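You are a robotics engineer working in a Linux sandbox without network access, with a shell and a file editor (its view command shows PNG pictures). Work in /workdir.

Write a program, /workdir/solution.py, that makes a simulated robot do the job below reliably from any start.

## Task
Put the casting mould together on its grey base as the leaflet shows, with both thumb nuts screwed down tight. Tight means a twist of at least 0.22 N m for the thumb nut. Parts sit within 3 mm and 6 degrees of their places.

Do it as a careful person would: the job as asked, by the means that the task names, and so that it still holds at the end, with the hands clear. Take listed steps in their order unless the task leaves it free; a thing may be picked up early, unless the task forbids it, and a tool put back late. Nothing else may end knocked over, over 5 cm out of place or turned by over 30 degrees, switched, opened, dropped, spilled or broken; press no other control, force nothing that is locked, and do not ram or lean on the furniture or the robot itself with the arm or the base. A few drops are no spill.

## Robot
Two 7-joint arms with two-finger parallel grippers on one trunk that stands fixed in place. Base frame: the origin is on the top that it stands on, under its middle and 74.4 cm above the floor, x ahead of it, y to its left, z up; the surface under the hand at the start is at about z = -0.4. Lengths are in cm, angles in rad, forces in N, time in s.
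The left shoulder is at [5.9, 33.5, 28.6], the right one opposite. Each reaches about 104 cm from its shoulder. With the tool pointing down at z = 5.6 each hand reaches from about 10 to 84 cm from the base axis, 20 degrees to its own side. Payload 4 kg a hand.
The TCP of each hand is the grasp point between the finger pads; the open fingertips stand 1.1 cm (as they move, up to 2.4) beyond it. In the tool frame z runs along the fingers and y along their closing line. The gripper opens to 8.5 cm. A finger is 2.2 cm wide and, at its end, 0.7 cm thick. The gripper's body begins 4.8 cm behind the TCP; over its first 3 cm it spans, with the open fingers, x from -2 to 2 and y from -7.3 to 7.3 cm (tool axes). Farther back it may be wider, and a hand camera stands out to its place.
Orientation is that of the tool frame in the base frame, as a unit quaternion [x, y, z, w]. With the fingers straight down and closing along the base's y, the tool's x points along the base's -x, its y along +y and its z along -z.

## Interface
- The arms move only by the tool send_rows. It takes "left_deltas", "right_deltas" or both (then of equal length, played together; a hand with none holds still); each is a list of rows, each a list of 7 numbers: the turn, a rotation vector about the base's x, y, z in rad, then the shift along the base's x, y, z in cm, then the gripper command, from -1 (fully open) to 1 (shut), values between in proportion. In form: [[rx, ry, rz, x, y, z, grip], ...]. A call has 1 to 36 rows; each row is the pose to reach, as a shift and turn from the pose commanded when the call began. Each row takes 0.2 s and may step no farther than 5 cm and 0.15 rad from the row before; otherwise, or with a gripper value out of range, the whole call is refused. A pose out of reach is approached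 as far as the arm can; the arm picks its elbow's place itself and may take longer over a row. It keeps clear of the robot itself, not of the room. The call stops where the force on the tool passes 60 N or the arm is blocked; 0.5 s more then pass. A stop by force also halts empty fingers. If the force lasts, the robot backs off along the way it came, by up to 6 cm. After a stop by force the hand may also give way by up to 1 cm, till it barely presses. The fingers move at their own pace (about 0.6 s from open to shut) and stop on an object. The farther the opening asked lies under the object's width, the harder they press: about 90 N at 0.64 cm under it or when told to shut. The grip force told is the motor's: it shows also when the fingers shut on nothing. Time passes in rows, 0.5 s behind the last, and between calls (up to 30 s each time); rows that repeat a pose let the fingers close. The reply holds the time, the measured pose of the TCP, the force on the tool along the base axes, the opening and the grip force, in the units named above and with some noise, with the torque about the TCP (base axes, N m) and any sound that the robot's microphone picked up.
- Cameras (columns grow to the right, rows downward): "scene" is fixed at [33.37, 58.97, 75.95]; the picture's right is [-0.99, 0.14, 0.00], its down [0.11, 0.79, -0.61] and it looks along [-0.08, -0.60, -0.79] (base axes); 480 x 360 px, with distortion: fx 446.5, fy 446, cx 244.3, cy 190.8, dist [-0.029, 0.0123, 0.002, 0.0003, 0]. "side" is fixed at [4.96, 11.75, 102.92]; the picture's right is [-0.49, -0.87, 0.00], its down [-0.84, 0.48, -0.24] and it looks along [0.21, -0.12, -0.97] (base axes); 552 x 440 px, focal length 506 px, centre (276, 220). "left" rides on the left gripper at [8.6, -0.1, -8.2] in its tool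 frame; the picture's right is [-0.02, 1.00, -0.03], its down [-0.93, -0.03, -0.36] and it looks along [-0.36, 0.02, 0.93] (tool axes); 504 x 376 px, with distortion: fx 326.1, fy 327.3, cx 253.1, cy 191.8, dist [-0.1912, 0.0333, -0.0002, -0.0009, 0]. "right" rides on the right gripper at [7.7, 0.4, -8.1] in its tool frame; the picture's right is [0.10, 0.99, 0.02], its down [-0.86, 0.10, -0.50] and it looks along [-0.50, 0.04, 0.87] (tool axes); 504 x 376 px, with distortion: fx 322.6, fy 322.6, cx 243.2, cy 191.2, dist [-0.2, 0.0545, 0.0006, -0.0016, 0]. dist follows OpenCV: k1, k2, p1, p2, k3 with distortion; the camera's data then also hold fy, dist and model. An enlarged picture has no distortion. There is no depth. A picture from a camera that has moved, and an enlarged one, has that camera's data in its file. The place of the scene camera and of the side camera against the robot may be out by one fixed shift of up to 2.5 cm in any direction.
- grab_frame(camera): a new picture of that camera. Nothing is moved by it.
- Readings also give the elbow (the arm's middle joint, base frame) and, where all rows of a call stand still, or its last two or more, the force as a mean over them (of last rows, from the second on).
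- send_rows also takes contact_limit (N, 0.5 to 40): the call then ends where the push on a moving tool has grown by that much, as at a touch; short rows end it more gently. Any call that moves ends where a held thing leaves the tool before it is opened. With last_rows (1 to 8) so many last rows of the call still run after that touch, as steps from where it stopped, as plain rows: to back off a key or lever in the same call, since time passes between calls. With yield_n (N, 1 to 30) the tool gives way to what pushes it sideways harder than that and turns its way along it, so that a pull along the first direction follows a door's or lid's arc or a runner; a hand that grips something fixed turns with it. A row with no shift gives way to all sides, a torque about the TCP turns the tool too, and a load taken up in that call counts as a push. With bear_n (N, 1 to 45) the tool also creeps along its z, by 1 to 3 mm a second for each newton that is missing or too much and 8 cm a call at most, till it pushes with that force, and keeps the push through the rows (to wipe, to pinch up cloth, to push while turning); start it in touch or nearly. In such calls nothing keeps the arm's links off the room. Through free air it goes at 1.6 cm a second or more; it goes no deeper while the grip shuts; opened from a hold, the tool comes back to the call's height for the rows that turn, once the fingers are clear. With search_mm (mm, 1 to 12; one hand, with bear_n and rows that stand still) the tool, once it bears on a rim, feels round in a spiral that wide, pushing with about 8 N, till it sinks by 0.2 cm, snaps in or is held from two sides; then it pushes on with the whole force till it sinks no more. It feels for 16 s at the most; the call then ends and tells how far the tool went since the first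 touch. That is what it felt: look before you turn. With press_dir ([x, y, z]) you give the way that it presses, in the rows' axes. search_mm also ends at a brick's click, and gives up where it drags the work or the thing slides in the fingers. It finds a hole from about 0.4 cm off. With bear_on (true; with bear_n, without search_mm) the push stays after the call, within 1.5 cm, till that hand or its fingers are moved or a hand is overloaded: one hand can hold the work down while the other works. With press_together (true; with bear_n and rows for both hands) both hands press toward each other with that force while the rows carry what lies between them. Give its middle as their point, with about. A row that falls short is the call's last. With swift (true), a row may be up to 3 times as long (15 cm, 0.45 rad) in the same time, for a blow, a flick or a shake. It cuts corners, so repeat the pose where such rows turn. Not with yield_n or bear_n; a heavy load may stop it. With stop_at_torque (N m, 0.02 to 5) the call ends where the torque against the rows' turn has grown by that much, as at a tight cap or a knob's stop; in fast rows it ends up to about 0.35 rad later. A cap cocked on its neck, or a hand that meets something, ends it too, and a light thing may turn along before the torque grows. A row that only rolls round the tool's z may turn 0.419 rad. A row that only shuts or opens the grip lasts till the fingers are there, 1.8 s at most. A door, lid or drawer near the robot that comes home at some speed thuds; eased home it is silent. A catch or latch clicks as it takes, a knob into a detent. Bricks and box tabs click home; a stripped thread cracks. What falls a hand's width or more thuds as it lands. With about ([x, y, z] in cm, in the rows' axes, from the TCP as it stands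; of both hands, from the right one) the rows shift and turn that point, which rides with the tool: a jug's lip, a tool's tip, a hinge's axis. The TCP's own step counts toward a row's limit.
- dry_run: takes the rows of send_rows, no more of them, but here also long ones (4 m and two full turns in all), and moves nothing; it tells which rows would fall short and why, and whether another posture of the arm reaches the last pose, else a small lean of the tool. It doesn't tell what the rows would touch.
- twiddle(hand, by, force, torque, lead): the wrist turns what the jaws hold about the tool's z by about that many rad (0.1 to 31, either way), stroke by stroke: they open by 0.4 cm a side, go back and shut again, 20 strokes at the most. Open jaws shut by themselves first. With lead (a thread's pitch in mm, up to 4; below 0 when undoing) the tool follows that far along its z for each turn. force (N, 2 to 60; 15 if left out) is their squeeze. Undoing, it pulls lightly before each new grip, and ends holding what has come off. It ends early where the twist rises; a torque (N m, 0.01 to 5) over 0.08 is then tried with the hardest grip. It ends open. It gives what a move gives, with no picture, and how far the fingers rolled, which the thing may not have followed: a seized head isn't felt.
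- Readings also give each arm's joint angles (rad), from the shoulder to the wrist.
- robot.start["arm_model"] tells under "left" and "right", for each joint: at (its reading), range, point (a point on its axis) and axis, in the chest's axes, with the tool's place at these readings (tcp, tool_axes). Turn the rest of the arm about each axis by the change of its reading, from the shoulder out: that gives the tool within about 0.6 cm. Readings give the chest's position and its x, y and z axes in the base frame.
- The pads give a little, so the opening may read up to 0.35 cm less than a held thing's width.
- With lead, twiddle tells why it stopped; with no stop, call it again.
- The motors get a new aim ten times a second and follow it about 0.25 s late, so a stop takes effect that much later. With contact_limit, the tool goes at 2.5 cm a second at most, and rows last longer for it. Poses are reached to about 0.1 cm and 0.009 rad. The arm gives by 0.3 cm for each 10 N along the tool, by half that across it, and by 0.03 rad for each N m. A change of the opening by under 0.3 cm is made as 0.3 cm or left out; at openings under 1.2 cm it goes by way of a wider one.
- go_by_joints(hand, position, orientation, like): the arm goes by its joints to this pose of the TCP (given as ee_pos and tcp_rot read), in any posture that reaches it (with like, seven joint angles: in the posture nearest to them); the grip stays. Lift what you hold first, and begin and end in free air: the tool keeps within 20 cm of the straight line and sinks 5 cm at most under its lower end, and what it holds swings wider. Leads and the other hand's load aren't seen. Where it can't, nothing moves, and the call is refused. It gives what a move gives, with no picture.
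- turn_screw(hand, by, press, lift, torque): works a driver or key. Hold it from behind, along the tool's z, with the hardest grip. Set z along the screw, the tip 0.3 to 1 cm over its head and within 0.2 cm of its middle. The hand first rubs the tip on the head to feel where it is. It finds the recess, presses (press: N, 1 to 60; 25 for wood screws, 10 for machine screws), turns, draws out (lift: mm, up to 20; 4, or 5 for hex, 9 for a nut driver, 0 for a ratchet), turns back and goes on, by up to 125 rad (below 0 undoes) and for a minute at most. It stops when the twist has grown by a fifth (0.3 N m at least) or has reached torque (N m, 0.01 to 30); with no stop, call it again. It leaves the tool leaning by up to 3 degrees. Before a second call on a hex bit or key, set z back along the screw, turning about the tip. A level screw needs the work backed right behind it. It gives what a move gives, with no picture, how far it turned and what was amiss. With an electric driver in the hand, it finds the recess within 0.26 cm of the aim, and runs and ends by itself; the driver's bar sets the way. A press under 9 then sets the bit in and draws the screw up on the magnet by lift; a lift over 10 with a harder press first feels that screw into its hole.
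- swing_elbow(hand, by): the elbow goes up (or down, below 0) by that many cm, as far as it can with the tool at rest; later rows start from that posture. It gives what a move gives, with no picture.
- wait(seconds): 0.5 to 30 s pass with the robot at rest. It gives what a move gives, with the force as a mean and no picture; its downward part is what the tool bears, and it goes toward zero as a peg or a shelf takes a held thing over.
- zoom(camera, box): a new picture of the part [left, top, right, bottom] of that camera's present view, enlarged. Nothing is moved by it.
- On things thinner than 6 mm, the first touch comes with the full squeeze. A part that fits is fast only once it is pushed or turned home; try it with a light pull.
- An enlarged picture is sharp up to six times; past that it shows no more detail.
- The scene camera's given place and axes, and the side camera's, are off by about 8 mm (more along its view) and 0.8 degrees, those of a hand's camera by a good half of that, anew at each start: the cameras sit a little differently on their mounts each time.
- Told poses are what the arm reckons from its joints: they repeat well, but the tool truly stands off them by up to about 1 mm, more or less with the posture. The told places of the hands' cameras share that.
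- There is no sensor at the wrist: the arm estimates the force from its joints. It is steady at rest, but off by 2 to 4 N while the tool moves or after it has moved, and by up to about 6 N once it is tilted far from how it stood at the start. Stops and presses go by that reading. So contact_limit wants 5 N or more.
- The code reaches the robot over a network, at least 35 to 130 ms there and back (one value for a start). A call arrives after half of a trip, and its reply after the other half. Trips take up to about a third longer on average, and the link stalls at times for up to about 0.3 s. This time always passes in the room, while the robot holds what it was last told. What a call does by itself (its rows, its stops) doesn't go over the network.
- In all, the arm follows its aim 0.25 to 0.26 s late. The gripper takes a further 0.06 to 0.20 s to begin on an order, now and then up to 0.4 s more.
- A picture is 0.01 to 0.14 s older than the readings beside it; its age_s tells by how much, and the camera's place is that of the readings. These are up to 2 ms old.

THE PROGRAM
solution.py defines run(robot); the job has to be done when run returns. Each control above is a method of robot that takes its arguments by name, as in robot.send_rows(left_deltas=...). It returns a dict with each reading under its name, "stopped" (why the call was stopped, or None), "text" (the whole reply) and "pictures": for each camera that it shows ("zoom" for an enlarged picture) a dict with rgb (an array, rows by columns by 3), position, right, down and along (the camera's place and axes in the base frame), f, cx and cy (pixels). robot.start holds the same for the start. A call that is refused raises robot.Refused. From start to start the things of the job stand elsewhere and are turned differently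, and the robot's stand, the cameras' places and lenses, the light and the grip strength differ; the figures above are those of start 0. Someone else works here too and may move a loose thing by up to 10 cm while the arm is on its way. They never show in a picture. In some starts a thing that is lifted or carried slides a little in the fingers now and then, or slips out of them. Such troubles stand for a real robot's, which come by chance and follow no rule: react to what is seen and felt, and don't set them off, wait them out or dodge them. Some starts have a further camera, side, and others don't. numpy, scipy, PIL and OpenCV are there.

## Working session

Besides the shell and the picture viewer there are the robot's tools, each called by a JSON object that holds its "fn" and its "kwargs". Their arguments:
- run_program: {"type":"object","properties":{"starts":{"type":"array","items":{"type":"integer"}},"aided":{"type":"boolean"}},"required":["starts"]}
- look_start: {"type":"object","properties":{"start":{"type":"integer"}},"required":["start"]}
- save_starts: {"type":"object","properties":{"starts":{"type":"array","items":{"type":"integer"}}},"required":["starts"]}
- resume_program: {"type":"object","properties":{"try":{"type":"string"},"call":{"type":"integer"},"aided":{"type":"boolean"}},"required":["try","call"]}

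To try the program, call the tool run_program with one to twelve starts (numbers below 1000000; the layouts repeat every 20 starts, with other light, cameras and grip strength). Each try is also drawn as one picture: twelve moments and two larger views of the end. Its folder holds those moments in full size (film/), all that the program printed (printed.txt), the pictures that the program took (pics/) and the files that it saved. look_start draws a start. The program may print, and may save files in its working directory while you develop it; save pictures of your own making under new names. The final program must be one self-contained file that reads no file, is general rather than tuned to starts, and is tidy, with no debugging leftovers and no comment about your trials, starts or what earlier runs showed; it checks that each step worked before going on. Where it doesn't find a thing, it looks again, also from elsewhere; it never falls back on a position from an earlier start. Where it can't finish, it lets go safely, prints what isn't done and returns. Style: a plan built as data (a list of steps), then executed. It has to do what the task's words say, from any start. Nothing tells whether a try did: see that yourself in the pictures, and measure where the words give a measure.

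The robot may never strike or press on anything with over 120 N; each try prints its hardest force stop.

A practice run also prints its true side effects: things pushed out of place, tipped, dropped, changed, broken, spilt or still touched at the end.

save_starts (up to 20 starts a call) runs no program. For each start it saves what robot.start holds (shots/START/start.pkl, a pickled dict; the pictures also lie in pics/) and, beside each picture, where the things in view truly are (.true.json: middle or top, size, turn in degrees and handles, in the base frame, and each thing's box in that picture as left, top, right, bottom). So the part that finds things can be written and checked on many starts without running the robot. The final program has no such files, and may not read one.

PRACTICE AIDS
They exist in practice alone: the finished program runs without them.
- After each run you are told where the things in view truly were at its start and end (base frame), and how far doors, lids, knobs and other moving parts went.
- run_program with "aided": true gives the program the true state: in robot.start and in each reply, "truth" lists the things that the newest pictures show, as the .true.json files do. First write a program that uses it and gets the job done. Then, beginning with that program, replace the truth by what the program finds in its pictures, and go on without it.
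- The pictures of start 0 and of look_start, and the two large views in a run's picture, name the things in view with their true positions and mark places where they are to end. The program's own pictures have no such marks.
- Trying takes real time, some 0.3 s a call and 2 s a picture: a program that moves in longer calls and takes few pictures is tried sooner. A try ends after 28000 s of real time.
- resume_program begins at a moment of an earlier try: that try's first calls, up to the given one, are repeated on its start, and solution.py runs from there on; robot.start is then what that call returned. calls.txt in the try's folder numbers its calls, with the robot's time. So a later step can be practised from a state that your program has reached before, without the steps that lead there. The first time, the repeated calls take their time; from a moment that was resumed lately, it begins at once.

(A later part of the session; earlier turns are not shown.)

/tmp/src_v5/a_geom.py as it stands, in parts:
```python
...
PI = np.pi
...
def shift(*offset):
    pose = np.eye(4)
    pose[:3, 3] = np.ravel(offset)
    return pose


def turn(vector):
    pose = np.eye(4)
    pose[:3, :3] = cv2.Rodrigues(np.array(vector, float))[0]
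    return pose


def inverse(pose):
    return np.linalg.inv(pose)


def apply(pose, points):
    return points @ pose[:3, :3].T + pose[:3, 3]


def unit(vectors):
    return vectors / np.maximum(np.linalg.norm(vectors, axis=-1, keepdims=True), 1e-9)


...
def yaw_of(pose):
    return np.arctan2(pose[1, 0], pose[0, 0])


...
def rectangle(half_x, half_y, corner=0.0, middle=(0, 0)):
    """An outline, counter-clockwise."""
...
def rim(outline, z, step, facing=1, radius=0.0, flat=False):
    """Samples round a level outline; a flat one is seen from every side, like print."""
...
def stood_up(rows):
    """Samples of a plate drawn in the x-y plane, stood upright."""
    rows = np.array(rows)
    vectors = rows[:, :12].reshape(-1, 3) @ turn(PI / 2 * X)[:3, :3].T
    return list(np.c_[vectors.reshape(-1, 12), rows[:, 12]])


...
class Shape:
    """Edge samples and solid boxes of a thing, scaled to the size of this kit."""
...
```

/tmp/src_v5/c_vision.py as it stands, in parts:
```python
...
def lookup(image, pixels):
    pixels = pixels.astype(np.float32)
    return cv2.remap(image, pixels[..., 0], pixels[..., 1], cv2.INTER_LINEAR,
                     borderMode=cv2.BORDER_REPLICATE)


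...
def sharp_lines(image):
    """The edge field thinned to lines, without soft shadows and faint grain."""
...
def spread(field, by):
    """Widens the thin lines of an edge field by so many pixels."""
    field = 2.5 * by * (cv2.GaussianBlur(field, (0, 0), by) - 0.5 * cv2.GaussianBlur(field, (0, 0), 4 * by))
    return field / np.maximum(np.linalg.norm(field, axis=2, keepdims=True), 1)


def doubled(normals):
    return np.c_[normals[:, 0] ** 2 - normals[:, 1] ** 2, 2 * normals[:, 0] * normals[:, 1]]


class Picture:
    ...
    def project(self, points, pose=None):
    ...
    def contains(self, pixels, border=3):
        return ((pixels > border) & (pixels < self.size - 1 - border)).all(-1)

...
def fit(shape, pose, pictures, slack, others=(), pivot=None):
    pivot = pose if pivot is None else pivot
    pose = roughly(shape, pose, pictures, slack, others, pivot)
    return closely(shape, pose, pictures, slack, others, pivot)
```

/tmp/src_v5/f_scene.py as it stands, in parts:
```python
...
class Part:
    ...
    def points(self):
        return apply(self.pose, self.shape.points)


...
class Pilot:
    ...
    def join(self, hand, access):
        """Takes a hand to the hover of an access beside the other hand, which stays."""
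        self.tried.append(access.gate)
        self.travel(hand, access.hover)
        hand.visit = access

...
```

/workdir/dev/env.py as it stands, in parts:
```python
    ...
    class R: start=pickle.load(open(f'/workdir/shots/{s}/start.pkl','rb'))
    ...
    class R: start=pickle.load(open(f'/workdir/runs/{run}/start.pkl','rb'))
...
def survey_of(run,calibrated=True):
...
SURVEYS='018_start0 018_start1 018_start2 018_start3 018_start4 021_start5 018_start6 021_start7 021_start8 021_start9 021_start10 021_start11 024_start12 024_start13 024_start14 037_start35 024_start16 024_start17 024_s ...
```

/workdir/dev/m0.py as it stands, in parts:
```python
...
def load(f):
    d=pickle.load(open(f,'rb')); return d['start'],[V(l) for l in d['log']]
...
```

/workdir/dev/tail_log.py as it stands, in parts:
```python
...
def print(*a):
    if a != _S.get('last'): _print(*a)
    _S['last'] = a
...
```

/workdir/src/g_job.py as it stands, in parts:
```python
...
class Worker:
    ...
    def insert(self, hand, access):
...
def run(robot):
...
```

View /workdir/v/m.png

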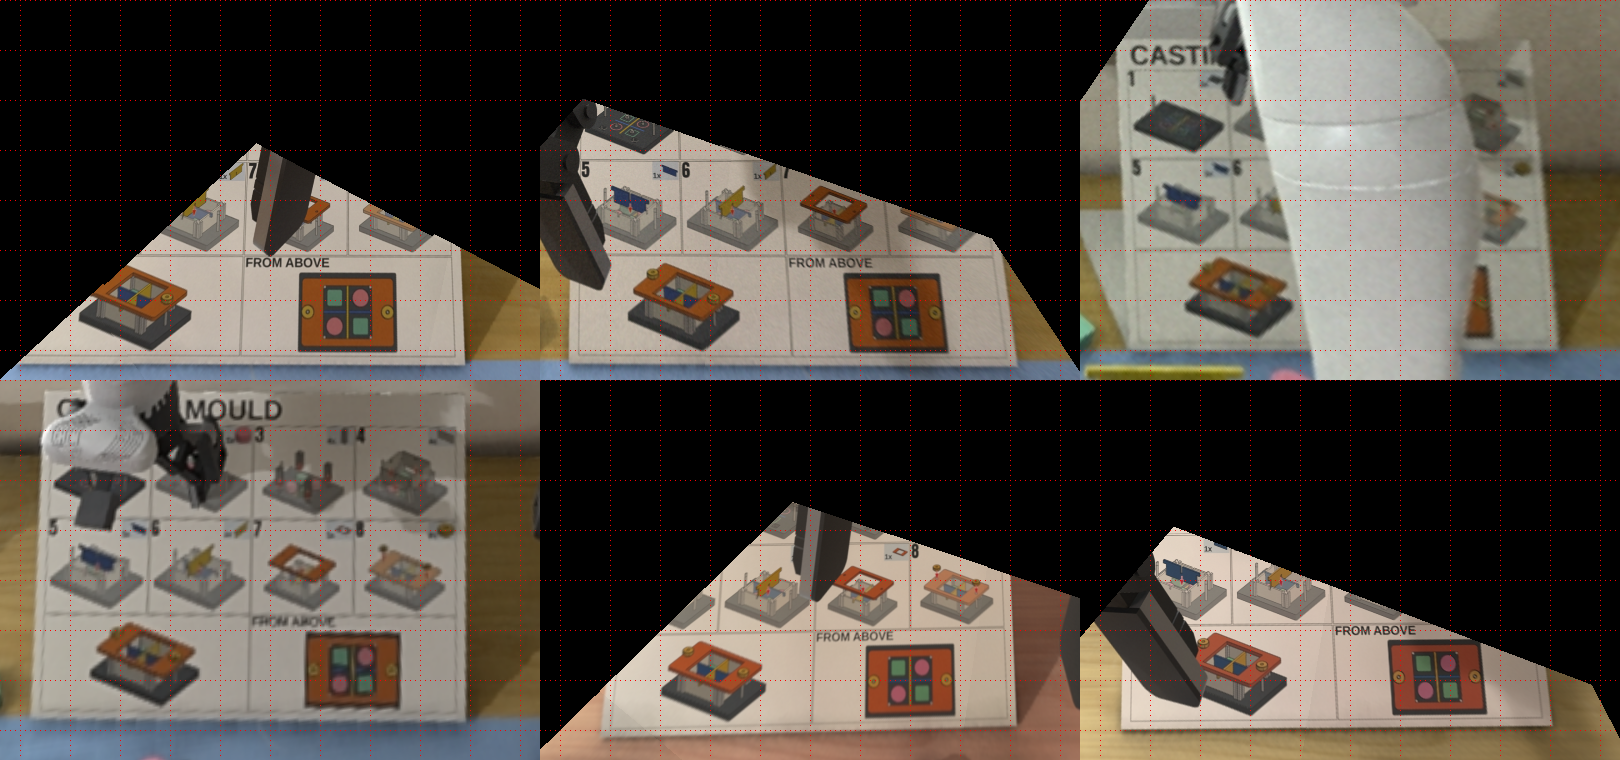

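```bash
cd /workdir && grep -n "def glance" -A14 src/*.py | cut -d- -f3- | head -20; grep -n "def rectangle" -A8 src/a_geom.py; grep -n "def sharp_lines" -A12 src/*.py | cut -c1-170; cat > dev/tl3.py <<'EOF'
import sys; sys.path.insert(0,'dev')
from env import *
from multiprocessing import Pool
D=pickle.load(open('dev/mats.pkl','rb'))
def model():
    frames=[(0,0.375,0.5,0.375),(0.238,0.116,0.11,0.087),(0.238,0.117,0.056,0.063)]
    return stood_up([row for x,y,a,b in frames for row in rim(rectangle(a,b)+(x,y),0,0.012,flat=True)]),[]
def one(run):
    w,S,stops=survey_of(run); mat,edges,(foot,mid)=D[run]; pics=list(itertools.chain(*stops[:4])); t=time.time()
    sh=Shape(*model(),41.5); fields=[spread(sharp_lines(p.rgb),8) for p in pics]
    shifts=np.array([(x,y,0) for x in np.arange(-2,9,0.5) for y in np.arange(-20,35,0.5)])@mat[:3,:3].T; R=[]
    for yaw in np.arange(-0.2,0.21,0.04):
        P=mat@turn((yaw-PI/2)*Z)@turn(-0.5*X)
        sc=np.zeros(len(shifts))
        for p,f in zip(pics,fields):
            pts=apply(P,sh.points[::3]); tg=sh.tangents[::3]@P[:3,:3].T
            A=pts[None]+shifts[:,None]; px=p.project(A); d=p.project(A+0.1*tg)-px; n=unit(d[...,::-1]*(1,-1))
            sc+=((lookup(f,px)*doubled(n.reshape(-1,2)).reshape(n.shape)).sum(-1)*p.contains(px,1)).sum(1)
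        R.append((sc.max(),shift(shifts[sc.argmax()])@P))
    s0,P=max(R,key=lambda r:r[0]); t=time.time()-t
    F=[(fit(Shape(*model(),W),P,pics,(1,1,0.5,0.08,0.0,0.04),pivot=shift(P[:3,3])@turn(yaw_of(P)*Z)),W) for W in (39,40,41,42,43,44)]
    f,W=max(F,key=lambda a:a[0].support); Q=inverse(mat)@f.pose
    return '%s k %.2f W %d sup %s xyz %s yaw %.2f tilt %.2f old %s %.1f t %.1f'%(run[9:],S['scale'],W,' '.join('%d'%(100*a[0].support) for a in F),Q[:3,3].round(1),yaw_of(Q)+PI/2,np.arccos(Q[2,2]),foot,mid,t)
with Pool(2) as p:
    for r in p.imap(one,SURVEYS[:20:2]+SURVEYS[17:18]): print(r)
EOF
python3 dev/tl3.py
```

```text
src/c_vision.py:129:def glance(shape, pose, shifts, picture, field):
    """A quick score for a shape at a pose that is shifted by each of the shifts."""
    points, tangents, weights = shape.contour(pose, picture.eye)
    some = slice(None, None, len(points) // 400 + 1)
    along = unit(picture.project(points + 0.01 * tangents) - picture.project(points))
    edges = lookup(field, picture.project(points[some] + shifts[:, None]))
    return -(edges * doubled(along[some])).sum(2) @ weights[some] / weights[some].sum()


# support: the share of the edges in view that are found; share: how much of the shape is in view
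Fit = namedtuple("Fit", "pose support share evidence", defaults=(0.0, 0.0, 0.0))


def traces_of(shape, pose, pictures, others, pivot):
    traces = [Trace(shape, pose, picture, others, pivot) for picture in pictures]
147:def rectangle(half_x, half_y, corner=0.0, middle=(0, 0)):
148-    """An outline, counter-clockwise."""
149-    points = []
150-    for quarter, signs in enumerate(((1, 1), (-1, 1), (-1, -1), (1, -1))):
151-        for a in (quarter + np.linspace(0, 1, 7 if corner else 1)) * PI / 2:
152-            points.append(np.multiply(signs, (half_x - corner, half_y - corner))
153-                          + corner * np.array([np.cos(a), np.sin(a)]))
154-    return np.array(points) + middle
155-
src/c_vision.py:19:def sharp_lines(image):
src/c_vision.py-20-    """The edge field thinned to lines, without soft shadows and faint grain."""
src/c_vision.py-21-    fine, coarse = (cv2.GaussianBlur(image, (0, 0), softness) for softness in (0.8, 2.5))
src/c_vision.py-22-    slopes = [np.sqrt(sum(cv2.Sobel(blurred, cv2.CV_32F, i, 1 - i, scale=1 / 8) ** 2 for i in (0, 1)).sum(2))
src/c_vision.py-23-              for blurred in (fine, coarse)]
src/c_vision.py-24-    crests = cv2.Canny(cv2.convertScaleAbs(fine, alpha=0.8), 12, 24, L2gradient=True) > 0
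src/c_vision.py-25-    crests[:3] = crests[-3:] = crests[:, :3] = crests[:, -3:] = False
src/c_vision.py-26-    return unit(edge_field(fine)) * (crests * np.clip((slopes[0] - 1.2 * slopes[1] - 2) / 3, 0, 1))[..., None]
src/c_vision.py-27-
src/c_vision.py-28-
src/c_vision.py-29-def spread(field, by):
src/c_vision.py-30-    """Widens the thin lines of an edge field by so many pixels."""
src/c_vision.py-31-    field = 2.5 * by * (cv2.GaussianBlur(field, (0, 0), by) - 0.5 * cv2.GaussianBlur(field, (0, 0), 4 * by))
0 k 1.16 W 41 sup 66 75 78 66 60 64 xyz [ 2.6 -3.1  0.5] yaw -0.02 tilt 0.51 old 3.0 -4.4 t 7.7
2 k 1.20 W 39 sup 68 60 55 55 61 59 xyz [ 4.4  5.6 -0.3] yaw 0.08 tilt 0.46 old 4.5 7.4 t 7.8
4 k 1.33 W 39 sup 61 56 51 52 49 51 xyz [2.9 5.4 0.5] yaw -0.05 tilt 0.54 old 3.5 4.0 t 8.0
6 k 1.21 W 39 sup 65 62 62 57 64 54 xyz [ 2.7 13.7  0.2] yaw 0.01 tilt 0.51 old 3.0 13.3 t 8.0
8 k 1.34 W 40 sup 49 59 54 49 52 55 xyz [0.9 2.6 0.4] yaw 0.01 tilt 0.53 old 1.0 2.5 t 7.9
10 k 1.20 W 41 sup 64 60 66 52 50 52 xyz [ 3.6 16.1 -0.3] yaw 0.09 tilt 0.50 old 3.0 16.9 t 8.0
12 k 1.27 W 44 sup 57 67 61 58 47 70 xyz [1.4 8.2 0.3] yaw 0.02 tilt 0.46 old 1.0 8.5 t 7.6
14 k 1.26 W 43 sup 62 59 60 62 70 61 xyz [-0.3 11.2 -0.2] yaw -0.00 tilt 0.50 old 1.0 8.7 t 7.6
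16 k 1.26 W 42 sup 69 65 69 73 63 64 xyz [ 4.8 18.2  0. ] yaw -0.01 tilt 0.50 old 5.0 17.8 t 7.9
18 k 1.27 W 39 sup 56 51 52 54 51 47 xyz [ 2.6 11.8  0.5] yaw 0.06 tilt 0.49 old 4.0 -8.8 t 7.9
17 k 1.21 W 41 sup 57 58 67 64 52 59 xyz [ 3.1 15.9 -0.2] yaw 0.07 tilt 0.47 old 3.0 29.3 t 7.6
```

```bash
cd /workdir && wc -l src/*.py && cat src/a_geom.py src/b_kit.py
```

```text
   245 src/a_geom.py
   157 src/b_kit.py
   205 src/c_vision.py
   272 src/d_arm.py
   253 src/e_find.py
   563 src/f_scene.py
   737 src/g_job.py
  2432 total
"""Puts the casting mould together on its base, in the order of the leaflet.

The hand cameras are calibrated on the marks printed on the base. Each part is found
by fitting its edge model to pictures, is measured again in the fingers right over its
seat, is lowered by feel, and is looked at once more after it is let go.
Lengths are in cm, angles in rad, forces in N; a pose is a 4 x 4 matrix.
"""
import itertools
from collections import namedtuple
from contextlib import suppress
from dataclasses import dataclass

import cv2
import numpy as np
from scipy.fft import irfft2, rfft2
from scipy.optimize import least_squares
from scipy.spatial import KDTree
from scipy.spatial.transform import Rotation

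HANDS = ("left", "right")
X, Y, Z = np.eye(3)
PI = np.pi


# ---------------------------------------------------------------- poses

def shift(*offset):
    pose = np.eye(4)
    pose[:3, 3] = np.ravel(offset)
    return pose


def turn(vector):
    pose = np.eye(4)
    pose[:3, :3] = cv2.Rodrigues(np.array(vector, float))[0]
    return pose


def inverse(pose):
    return np.linalg.inv(pose)


def apply(pose, points):
    return points @ pose[:3, :3].T + pose[:3, 3]


def unit(vectors):
    return vectors / np.maximum(np.linalg.norm(vectors, axis=-1, keepdims=True), 1e-9)


def make_pose(position, axes):
    pose = shift(position)
    pose[:3, :3] = Rotation.from_matrix(np.transpose(axes)).as_matrix()
    return pose


def pointing(position, target):
    """A pose whose z points at the target."""
    along = unit(np.subtract(target, position, dtype=float))
    right = unit(np.cross(along, (1, 0.13, 0.07)))
    return make_pose(position, [right, np.cross(along, right), along])


def swung(pose, target):
    """The pose turned the shortest way till its z points at the target, and taken there."""
    way = unit(apply(inverse(pose), target))
    return make_pose(target, (pose @ turn(np.arccos(way[2]) * unit(np.cross(Z, way))))[:3, :3].T)


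def difference(start, end):
    """The shift and the turn from one pose to another, in the axes they are given in."""
    rotation = Rotation.from_matrix(end[:3, :3] @ start[:3, :3].T)
    return np.r_[end[:3, 3] - start[:3, 3], rotation.as_rotvec()]


def moved(pose, change):
    """The pose after a change as difference() gives it."""
    result = turn(change[3:]) @ pose
    result[:3, 3] = pose[:3, 3] + change[:3]
    return result


def raised(pose, height):
    return shift(0, 0, height) @ pose


def scaled(pose, scale):
    return shift(pose[:3, 3] * (scale - 1)) @ pose


def distance(one, other):
    return np.linalg.norm(one[:3, 3] - other[:3, 3])


def angle(one, other):
    return np.linalg.norm(difference(one, other)[3:])


def yaw_of(pose):
    return np.arctan2(pose[1, 0], pose[0, 0])


# ---------------------------------------------------------------- solids

class Box(namedtuple("Box", "pose half corner")):
    """A box whose edges along its z are rounded by `corner`."""

    def at(self, pose):
        return Box(pose @ self.pose, self.half, self.corner)

    def gap(self, points):
        """Signed distance of points from the surface."""
        out = np.abs((points - self.pose[:3, 3]) @ self.pose[:3, :3]) - self.half
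        flat = out[:, :2] + self.corner
        side = np.hypot(*np.maximum(flat, 0).T) + np.minimum(flat.max(1), 0) - self.corner
        return (np.hypot(np.maximum(side, 0), np.maximum(out[:, 2], 0))
                + np.minimum(np.maximum(side, out[:, 2]), 0))

    def hides(self, points, eye, grow):
        """Which points the box, grown by so much, hides from the eye."""
        start = (points - self.pose[:3, 3]) @ self.pose[:3, :3]
        ray = (eye - points) @ self.pose[:3, :3] + 1e-12
        half = self.half + grow
        near, far = (-half - start) / ray, (half - start) / ray
        enter = np.maximum(np.minimum(near, far).max(1), 0)
        leave = np.minimum(np.maximum(near, far).min(1), 1)
        if not self.corner:
            return enter < leave
        start, ray = start[:, :2], ray[:, :2]
        deepest = start + np.clip(-(start * ray).sum(1) / (ray * ray).sum(1), enter, leave)[:, None] * ray
        out = np.maximum(np.abs(deepest) - self.half[:2] + self.corner, 0)
        return (enter < leave) & (np.hypot(*out.T) < self.corner + grow)


def box(xs, ys, zs, corner=0.0):
    ends = np.array([xs, ys, zs], float)
    return Box(shift(ends.mean(1)), np.abs(ends[:, 1] - ends[:, 0]) / 2, corner)


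def column(x, y, radius, zs):
    return box((x - radius, x + radius), (y - radius, y + radius), zs, radius)


# ---------------------------------------------------------------- edge models
# An edge sample is a row of: point, tangent, the two faces' normals, the edge's radius.

def rectangle(half_x, half_y, corner=0.0, middle=(0, 0)):
    """An outline, counter-clockwise."""
    points = []
    for quarter, signs in enumerate(((1, 1), (-1, 1), (-1, -1), (1, -1))):
        for a in (quarter + np.linspace(0, 1, 7 if corner else 1)) * PI / 2:
            points.append(np.multiply(signs, (half_x - corner, half_y - corner))
                          + corner * np.array([np.cos(a), np.sin(a)]))
    return np.array(points) + middle


def circle(radius, middle=(0, 0), count=48):
    a = np.arange(count) * 2 * PI / count
    return radius * np.c_[np.cos(a), np.sin(a)] + middle


def sides(outline):
    """The start, length, direction and outward normal of each side of an outline."""
    starts = np.c_[outline, np.zeros(len(outline))]
    spans = np.roll(starts, -1, 0) - starts
    return list(zip(starts, np.linalg.norm(spans, axis=1), unit(spans), np.cross(unit(spans), Z)))


def rim(outline, z, step, facing=1, radius=0.0, flat=False):
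    """Samples round a level outline; a flat one is seen from every side, like print."""
    rows, owed = [], 0.5
    for start, length, along, outward in sides(outline):
        owed += length / step
        count, owed = int(owed), owed % 1
        for i in range(count):
            point = start + along * length * (i + 1) / (count + 1) + z * Z
            rows.append(np.r_[point, along, facing * Z, -facing * Z if flat else outward, radius])
    return rows


def prism(outline, bottom, top, step, radius):
    """Samples of all edges of an outline drawn out along z."""
    rows = rim(outline, top, step, 1, radius) + rim(outline, bottom, step, -1, radius)
    faces = sides(outline)
    for (*_, before), (start, _, _, after) in zip(faces[-1:] + faces, faces):
        rounded = radius if np.cross(before, after)[2] > 0.9 else 0.0
        for z in np.linspace(bottom, top, max(int((top - bottom) / step), 4) + 3)[1:-1]:
            rows.append(np.r_[start + z * Z, Z, before, after, rounded])
    return rows


def stood_up(rows):
    """Samples of a plate drawn in the x-y plane, stood upright."""
    rows = np.array(rows)
    vectors = rows[:, :12].reshape(-1, 3) @ turn(PI / 2 * X)[:3, :3].T
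    return list(np.c_[vectors.reshape(-1, 12), rows[:, 12]])


def mirrored(right_half):
    right_half = np.array(right_half, float)
    return np.r_[right_half, right_half[::-1] * (-1, 1)]


class Shape:
    """Edge samples and solid boxes of a thing, scaled to the size of this kit."""

    def __init__(self, edges, boxes, scale=1.0):
        edges = np.array(edges)
        self.points, self.radii = edges[:, :3] * scale, edges[:, 12:] * scale
        self.tangents, self.first, self.second = edges[:, 3:6], edges[:, 6:9], edges[:, 9:12]
        self.boxes = [Box(scaled(b.pose, scale), b.half * scale, b.corner * scale) for b in boxes]
        self.half = np.abs(self.points).max(0)
        self.reach = np.linalg.norm(self.points, axis=1).max()

    def edges(self, pose):
        turned = [vectors @ pose[:3, :3].T for vectors in (self.tangents, self.first, self.second)]
        return np.hstack([apply(pose, self.points), *turned, self.radii])

    def solids(self, pose):
        return [b.at(pose) for b in self.boxes]

    def unlike(self, pose):
        """The shape with only those edges that it would not have at another pose."""
        apart = KDTree(apply(pose, self.points)).query(self.points)[0] > 0.2
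        return Shape(self.edges(np.eye(4))[apart], self.boxes)

    def contour(self, pose, eye):
        """The points, tangents and weights of the edges that show from the eye."""
        eye = apply(inverse(pose), eye)
        view = unit(eye - self.points)
        first, second = (self.first * view).sum(1) > 0, (self.second * view).sum(1) > 0
        outline = first != second
        keep = outline | (first & ((self.first * self.second).sum(1) < 0.5))
        outline, view, tangents = outline[keep], view[keep], self.tangents[keep]
        points, outward = self.points[keep], (self.first + self.second)[keep]
        shown = np.linalg.norm(np.cross(tangents, view), axis=1) > 0.2
        for b in self.boxes:
            shown &= ~b.hides(points, eye, -0.015)
        across = unit(np.cross(tangents, view))
        across *= np.sign((across * outward).sum(1))[:, None]
        bulge = np.where(outline[:, None], across, unit(outward))
        points = points + self.radii[keep] * (bulge - outward)
        return (apply(pose, points[shown]), tangents[shown] @ pose[:3, :3].T,
                np.where(outline, 1.0, 0.25)[shown])


# ---------------------------------------------------------------- the kit
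# Proportions of the parts. The kit's size is one factor on them, measured at each start.
# A part's origin is its middle; the base's is the middle of its top, with x along the studs,
# and the rack's the middle of its foot.

BASE_THICKNESS, STUD_X, STUD_TOP, PEG_TOP = 1.8, 7.568, 5.525, 0.79
CORE_AT, POST_AT, WALL_TOP, COLLAR_TOP = 2.45, 4.9, 4.0, 4.8
RACK_FLOOR, RACK_TOP, RACK_SLOTS = 0.64, 1.36, 2.9 * (np.arange(6) - 2.5)
CORE_HALF, NUT_RADIUS, NUT_HALF, NUT_TRAVEL, PITCH = 0.9, 1.21, 0.64, 0.62, 0.1
BOTH = (1, -1)


def base_model():
    edges = prism(rectangle(9.25, 6.84, 0.5), -BASE_THICKNESS, 0, 0.7, 0.07)
    marks = [rectangle(4.512, 0.191), rectangle(0.191, 4.512)]
    boxes = [box((-9.25, 9.25), (-6.84, 6.84), (-BASE_THICKNESS, 0), 0.5)]
    for i in BOTH:
        ring, square, stud = (i * CORE_AT, i * CORE_AT), (i * CORE_AT, -i * CORE_AT), (i * STUD_X, 0)
        marks += [circle(1.559, ring), circle(1.339, ring),
                  rectangle(1.433, 1.433, 0.26, square), rectangle(1.2125, 1.2125, 0, square)]
        marks += [rectangle(0.845, 0.845, 0, (i * POST_AT, j * POST_AT)) for j in BOTH]
        edges += prism(circle(0.3, stud, 24), 0, STUD_TOP - 0.08, 0.3, 0.0)
        boxes += [column(*stud, 0.3, (0, STUD_TOP)), column(*ring, 0.4, (0, PEG_TOP)),
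                  column(*square, 0.4, (0, PEG_TOP))]
    return edges + [row for mark in marks for row in rim(mark, 0, 0.35, flat=True)], boxes


def rack_model():
    edges = prism(rectangle(6.0, 8.7, 0.6), 0, RACK_TOP, 0.35, 0.05)
    edges += [row for y in RACK_SLOTS for row in rim(rectangle(4.8, 0.27, 0, (0, y)), RACK_TOP, 0.35, flat=True)]
    bars = np.sort(np.r_[-8.7, 8.7, RACK_SLOTS - 0.27, RACK_SLOTS + 0.27]).reshape(-1, 2)
    return edges, ([box((-6, 6), ys, (0, RACK_TOP)) for ys in bars] + [box((-6, 6), (-8.7, 8.7), (0, RACK_FLOOR))]
                   + [box((4.8 * i, 6 * i), (-8.7, 8.7), (0, RACK_TOP)) for i in BOTH])


def round_core_model():
    edges = [row for row in prism(circle(1.6), -CORE_HALF, CORE_HALF, 0.12, 0.02) if row[2] < 0.65]
    edges += rim(circle(1.6), CORE_HALF, 0.12, 1, 0.3) + rim(circle(0.44), -CORE_HALF, 0.07, flat=True)
    return edges, [column(0, 0, 1.6, (-CORE_HALF, CORE_HALF))]


def square_core_model():
    edges = prism(rectangle(1.45, 1.45, 0.32), -CORE_HALF, CORE_HALF, 0.14, 0.08)
    edges += rim(rectangle(0.45, 0.45), -CORE_HALF, 0.07, flat=True)
    return edges, [box((-1.45, 1.45), (-1.45, 1.45), (-CORE_HALF, CORE_HALF), 0.32)]


def post_model():
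    face = np.array([(0.8, -0.25), (0.4, -0.25), (0.4, 0.25), (0.8, 0.25), (0.8, 0.8)])
    outline = np.vstack([face @ turn(i * PI / 2 * Z)[:2, :2].T for i in range(4)])
    ribs = [box((0.25 * i, 0.8 * i), (0.25 * j, 0.8 * j), (-2.5, 2.5)) for i in BOTH for j in BOTH]
    edges = prism(outline, -2.5, 2.5, 0.3, 0.035)
    edges += rim(outline, 2.5, 0.17, 1, 0.035) + rim(outline, -2.5, 0.17, -1, 0.035)
    return edges, ribs + [box((-0.4, 0.4), (-0.4, 0.4), (-2.5, 2.5))]


def plate_model(right_half, blocks):
    boxes = [box((i * x0, i * x1), (-0.2, 0.2), zs) for x0, x1, *zs in blocks
             for i in (BOTH if x0 > 0 else (1,))]
    return stood_up(prism(mirrored(right_half), -0.2, 0.2, 0.18, 0.035)), boxes


def wall_model():
    return plate_model([(4.45, -2), (4.45, 2), (0.25, 2), (0.25, 1.05)],
                       [(-4.45, 4.45, -2, 1.05), (0.25, 4.45, -2, 2)])


def blue_divider_model():
    return plate_model([(4.65, -2), (4.65, 1.11), (5.63, 1.11), (5.63, 2), (0.26, 2), (0.26, -0.04)],
                       [(-4.65, 4.65, -2, -0.04), (0.26, 4.65, -2, 2), (0.26, 5.63, 1.11, 2)])


def yellow_divider_model():
    return plate_model([(0.26, 0.04), (0.26, -2), (4.65, -2), (4.65, 1.11), (5.63, 1.11), (5.63, 2)],
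                       [(-4.65, 4.65, 0.04, 2), (0.26, 4.65, -2, 2), (-5.63, 5.63, 1.11, 2)])


def collar_model():
    edges = prism(rectangle(8.68, 5.865, 0.66), -0.4, 0.4, 0.35, 0.04)
    edges += prism(rectangle(4.585, 4.585)[::-1], -0.4, 0.4, 0.35, 0.04)
    boxes = []
    for i in BOTH:
        edges += rim(circle(0.38, (i * STUD_X, 0)), 0.4, 0.12, flat=True)
        boxes += [box((4.585 * i, 8.68 * i), (-5.865, 5.865), (-0.4, 0.4)),
                  box((-8, 8), (4.585 * i, 5.865 * i), (-0.4, 0.4))]
    return edges, boxes


def nut_model():
    head, boss = (-0.16, NUT_HALF), (-NUT_HALF, 0)
    edges = prism(circle(NUT_RADIUS), *head, 0.1, 0.08) + prism(circle(0.7), *boss, 0.1, 0.0)
    edges += [row for i in BOTH for row in rim(circle(0.35), i * NUT_HALF, 0.06, flat=True)]
    return edges, [column(0, 0, NUT_RADIUS, head), column(0, 0, 0.7, boss)]


@dataclass(frozen=True)
class Colour:
    """Ranges of hue (degrees), saturation and brightness, with the base's grey at 90."""
    hue: tuple = (0, 360)
    saturation: tuple = (0, 1)
    brightness: float = 0

    def mask(self, rgb):
        hue, saturation, value = cv2.split(cv2.cvtColor(rgb, cv2.COLOR_RGB2HSV))
        return (((hue - self.hue[0]) % 360 <= self.hue[1] - self.hue[0]) & (value > self.brightness)
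                & (saturation >= self.saturation[0]) & (saturation <= self.saturation[1]))


Pinch = namedtuple("Pinch", "pose width")


def pinches(points, width, count=1, attitude=np.eye(4)):
    """Places to grip a part, with the fingers pointing down it and closing in `count` directions."""
    return [Pinch(attitude @ shift(point) @ turn(2 * PI * i / count * Z) @ turn(PI * Y), width)
            for point in points for i in range(count)]


@dataclass(frozen=True, eq=False)
class Kind:
    """A sort of part."""
    name: str
    model: object
    colour: Colour
    turns: int          # in how many turns about its z it looks the same; 0 for all
    entry: float        # how far it slides into its seat
    pinches: list
    spares: list        # further pinches, for a part that has fallen
    plate: bool = False
    reversible: bool = False


FLIP = turn(PI * X)
WAYS_UP = (np.eye(4), FLIP)
SIDEWAYS = turn(PI / 2 * X)
# A plate that has fallen may also be taken across its edges, by a corner, by its foot or by an end.
FALLEN_PLATE = (pinches([(2.9, 0, 0), (-2.9, 0, 0), (1.5, 0, 0), (-1.5, 0, 0)], 4.0, 2, SIDEWAYS)
                + pinches([(3.6, 0, 1.2)], 0.4, 2) + pinches([(2, 0, 1.2), (3.6, 0, 1.2)], 0.4, 2, FLIP)
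                + pinches([(0, 0, 3.7)], 0.4, 2, turn(PI / 2 * Y)))
MAT, WOOD = Colour((165, 260), (0.08, 1)), Colour((5, 65), (0.24, 1))
ROUND_CORE = Kind("round core", round_core_model, Colour((315, 358), (0.22, 0.6)), 0, PEG_TOP,
                  pinches([(0, 0, 0.25)], 3.2), pinches([(0, 0, 0.8)], 2 * CORE_HALF, 2, SIDEWAYS))
SQUARE_CORE = Kind("square core", square_core_model, Colour((85, 165), (0.12, 0.6)), 4, PEG_TOP,
                   pinches([(0, 0, 0.25)], 2.9), pinches([(0, 0, 0.8)], 2 * CORE_HALF, 2, SIDEWAYS))
POST = Kind("corner post", post_model, Colour(saturation=(0, 0.35), brightness=70), 4, 1.0,
            pinches([(0, 0, 1.5)], 1.6), pinches([(0, 0, 0)], 5.0, 1, SIDEWAYS), reversible=True)
WALL = Kind("mould wall", wall_model, Colour(saturation=(0, 0.17), brightness=135), 2, WALL_TOP,
            pinches([(0, 0, 1.2), (2, 0, 1.2), (-2, 0, 1.2)], 0.4), FALLEN_PLATE, plate=True)
BLUE_DIVIDER = Kind("blue divider", blue_divider_model, Colour((200, 240), (0.34, 1)), 2, WALL_TOP,
                    WALL.pinches, FALLEN_PLATE, plate=True)
YELLOW_DIVIDER = Kind("yellow divider", yellow_divider_model, Colour((34, 62), (0.38, 1), 120), 2, WALL_TOP,
                      pinches([(2, 0, 1.2)], 0.4, 2), FALLEN_PLATE, plate=True)
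COLLAR = Kind("pouring collar", collar_model, Colour((8, 35), (0.42, 1)), 2, STUD_TOP - WALL_TOP,
              pinches([(0, 5.225, 0)], 1.28, 2), pinches([(3, 5.225, 0), (-3, 5.225, 0)], 1.28, 2), reversible=True)
NUT = Kind("thumb nut", nut_model, Colour((28, 62), (0.4, 1)), 0, STUD_TOP - COLLAR_TOP - NUT_TRAVEL,
           pinches([(0, 0, 0.45)], 2 * NUT_RADIUS), pinches([(0, 0, 0.4)], 2 * NUT_HALF, 2, SIDEWAYS))
KINDS = (COLLAR, WALL, BLUE_DIVIDER, YELLOW_DIVIDER, ROUND_CORE, SQUARE_CORE, NUT, POST)
```

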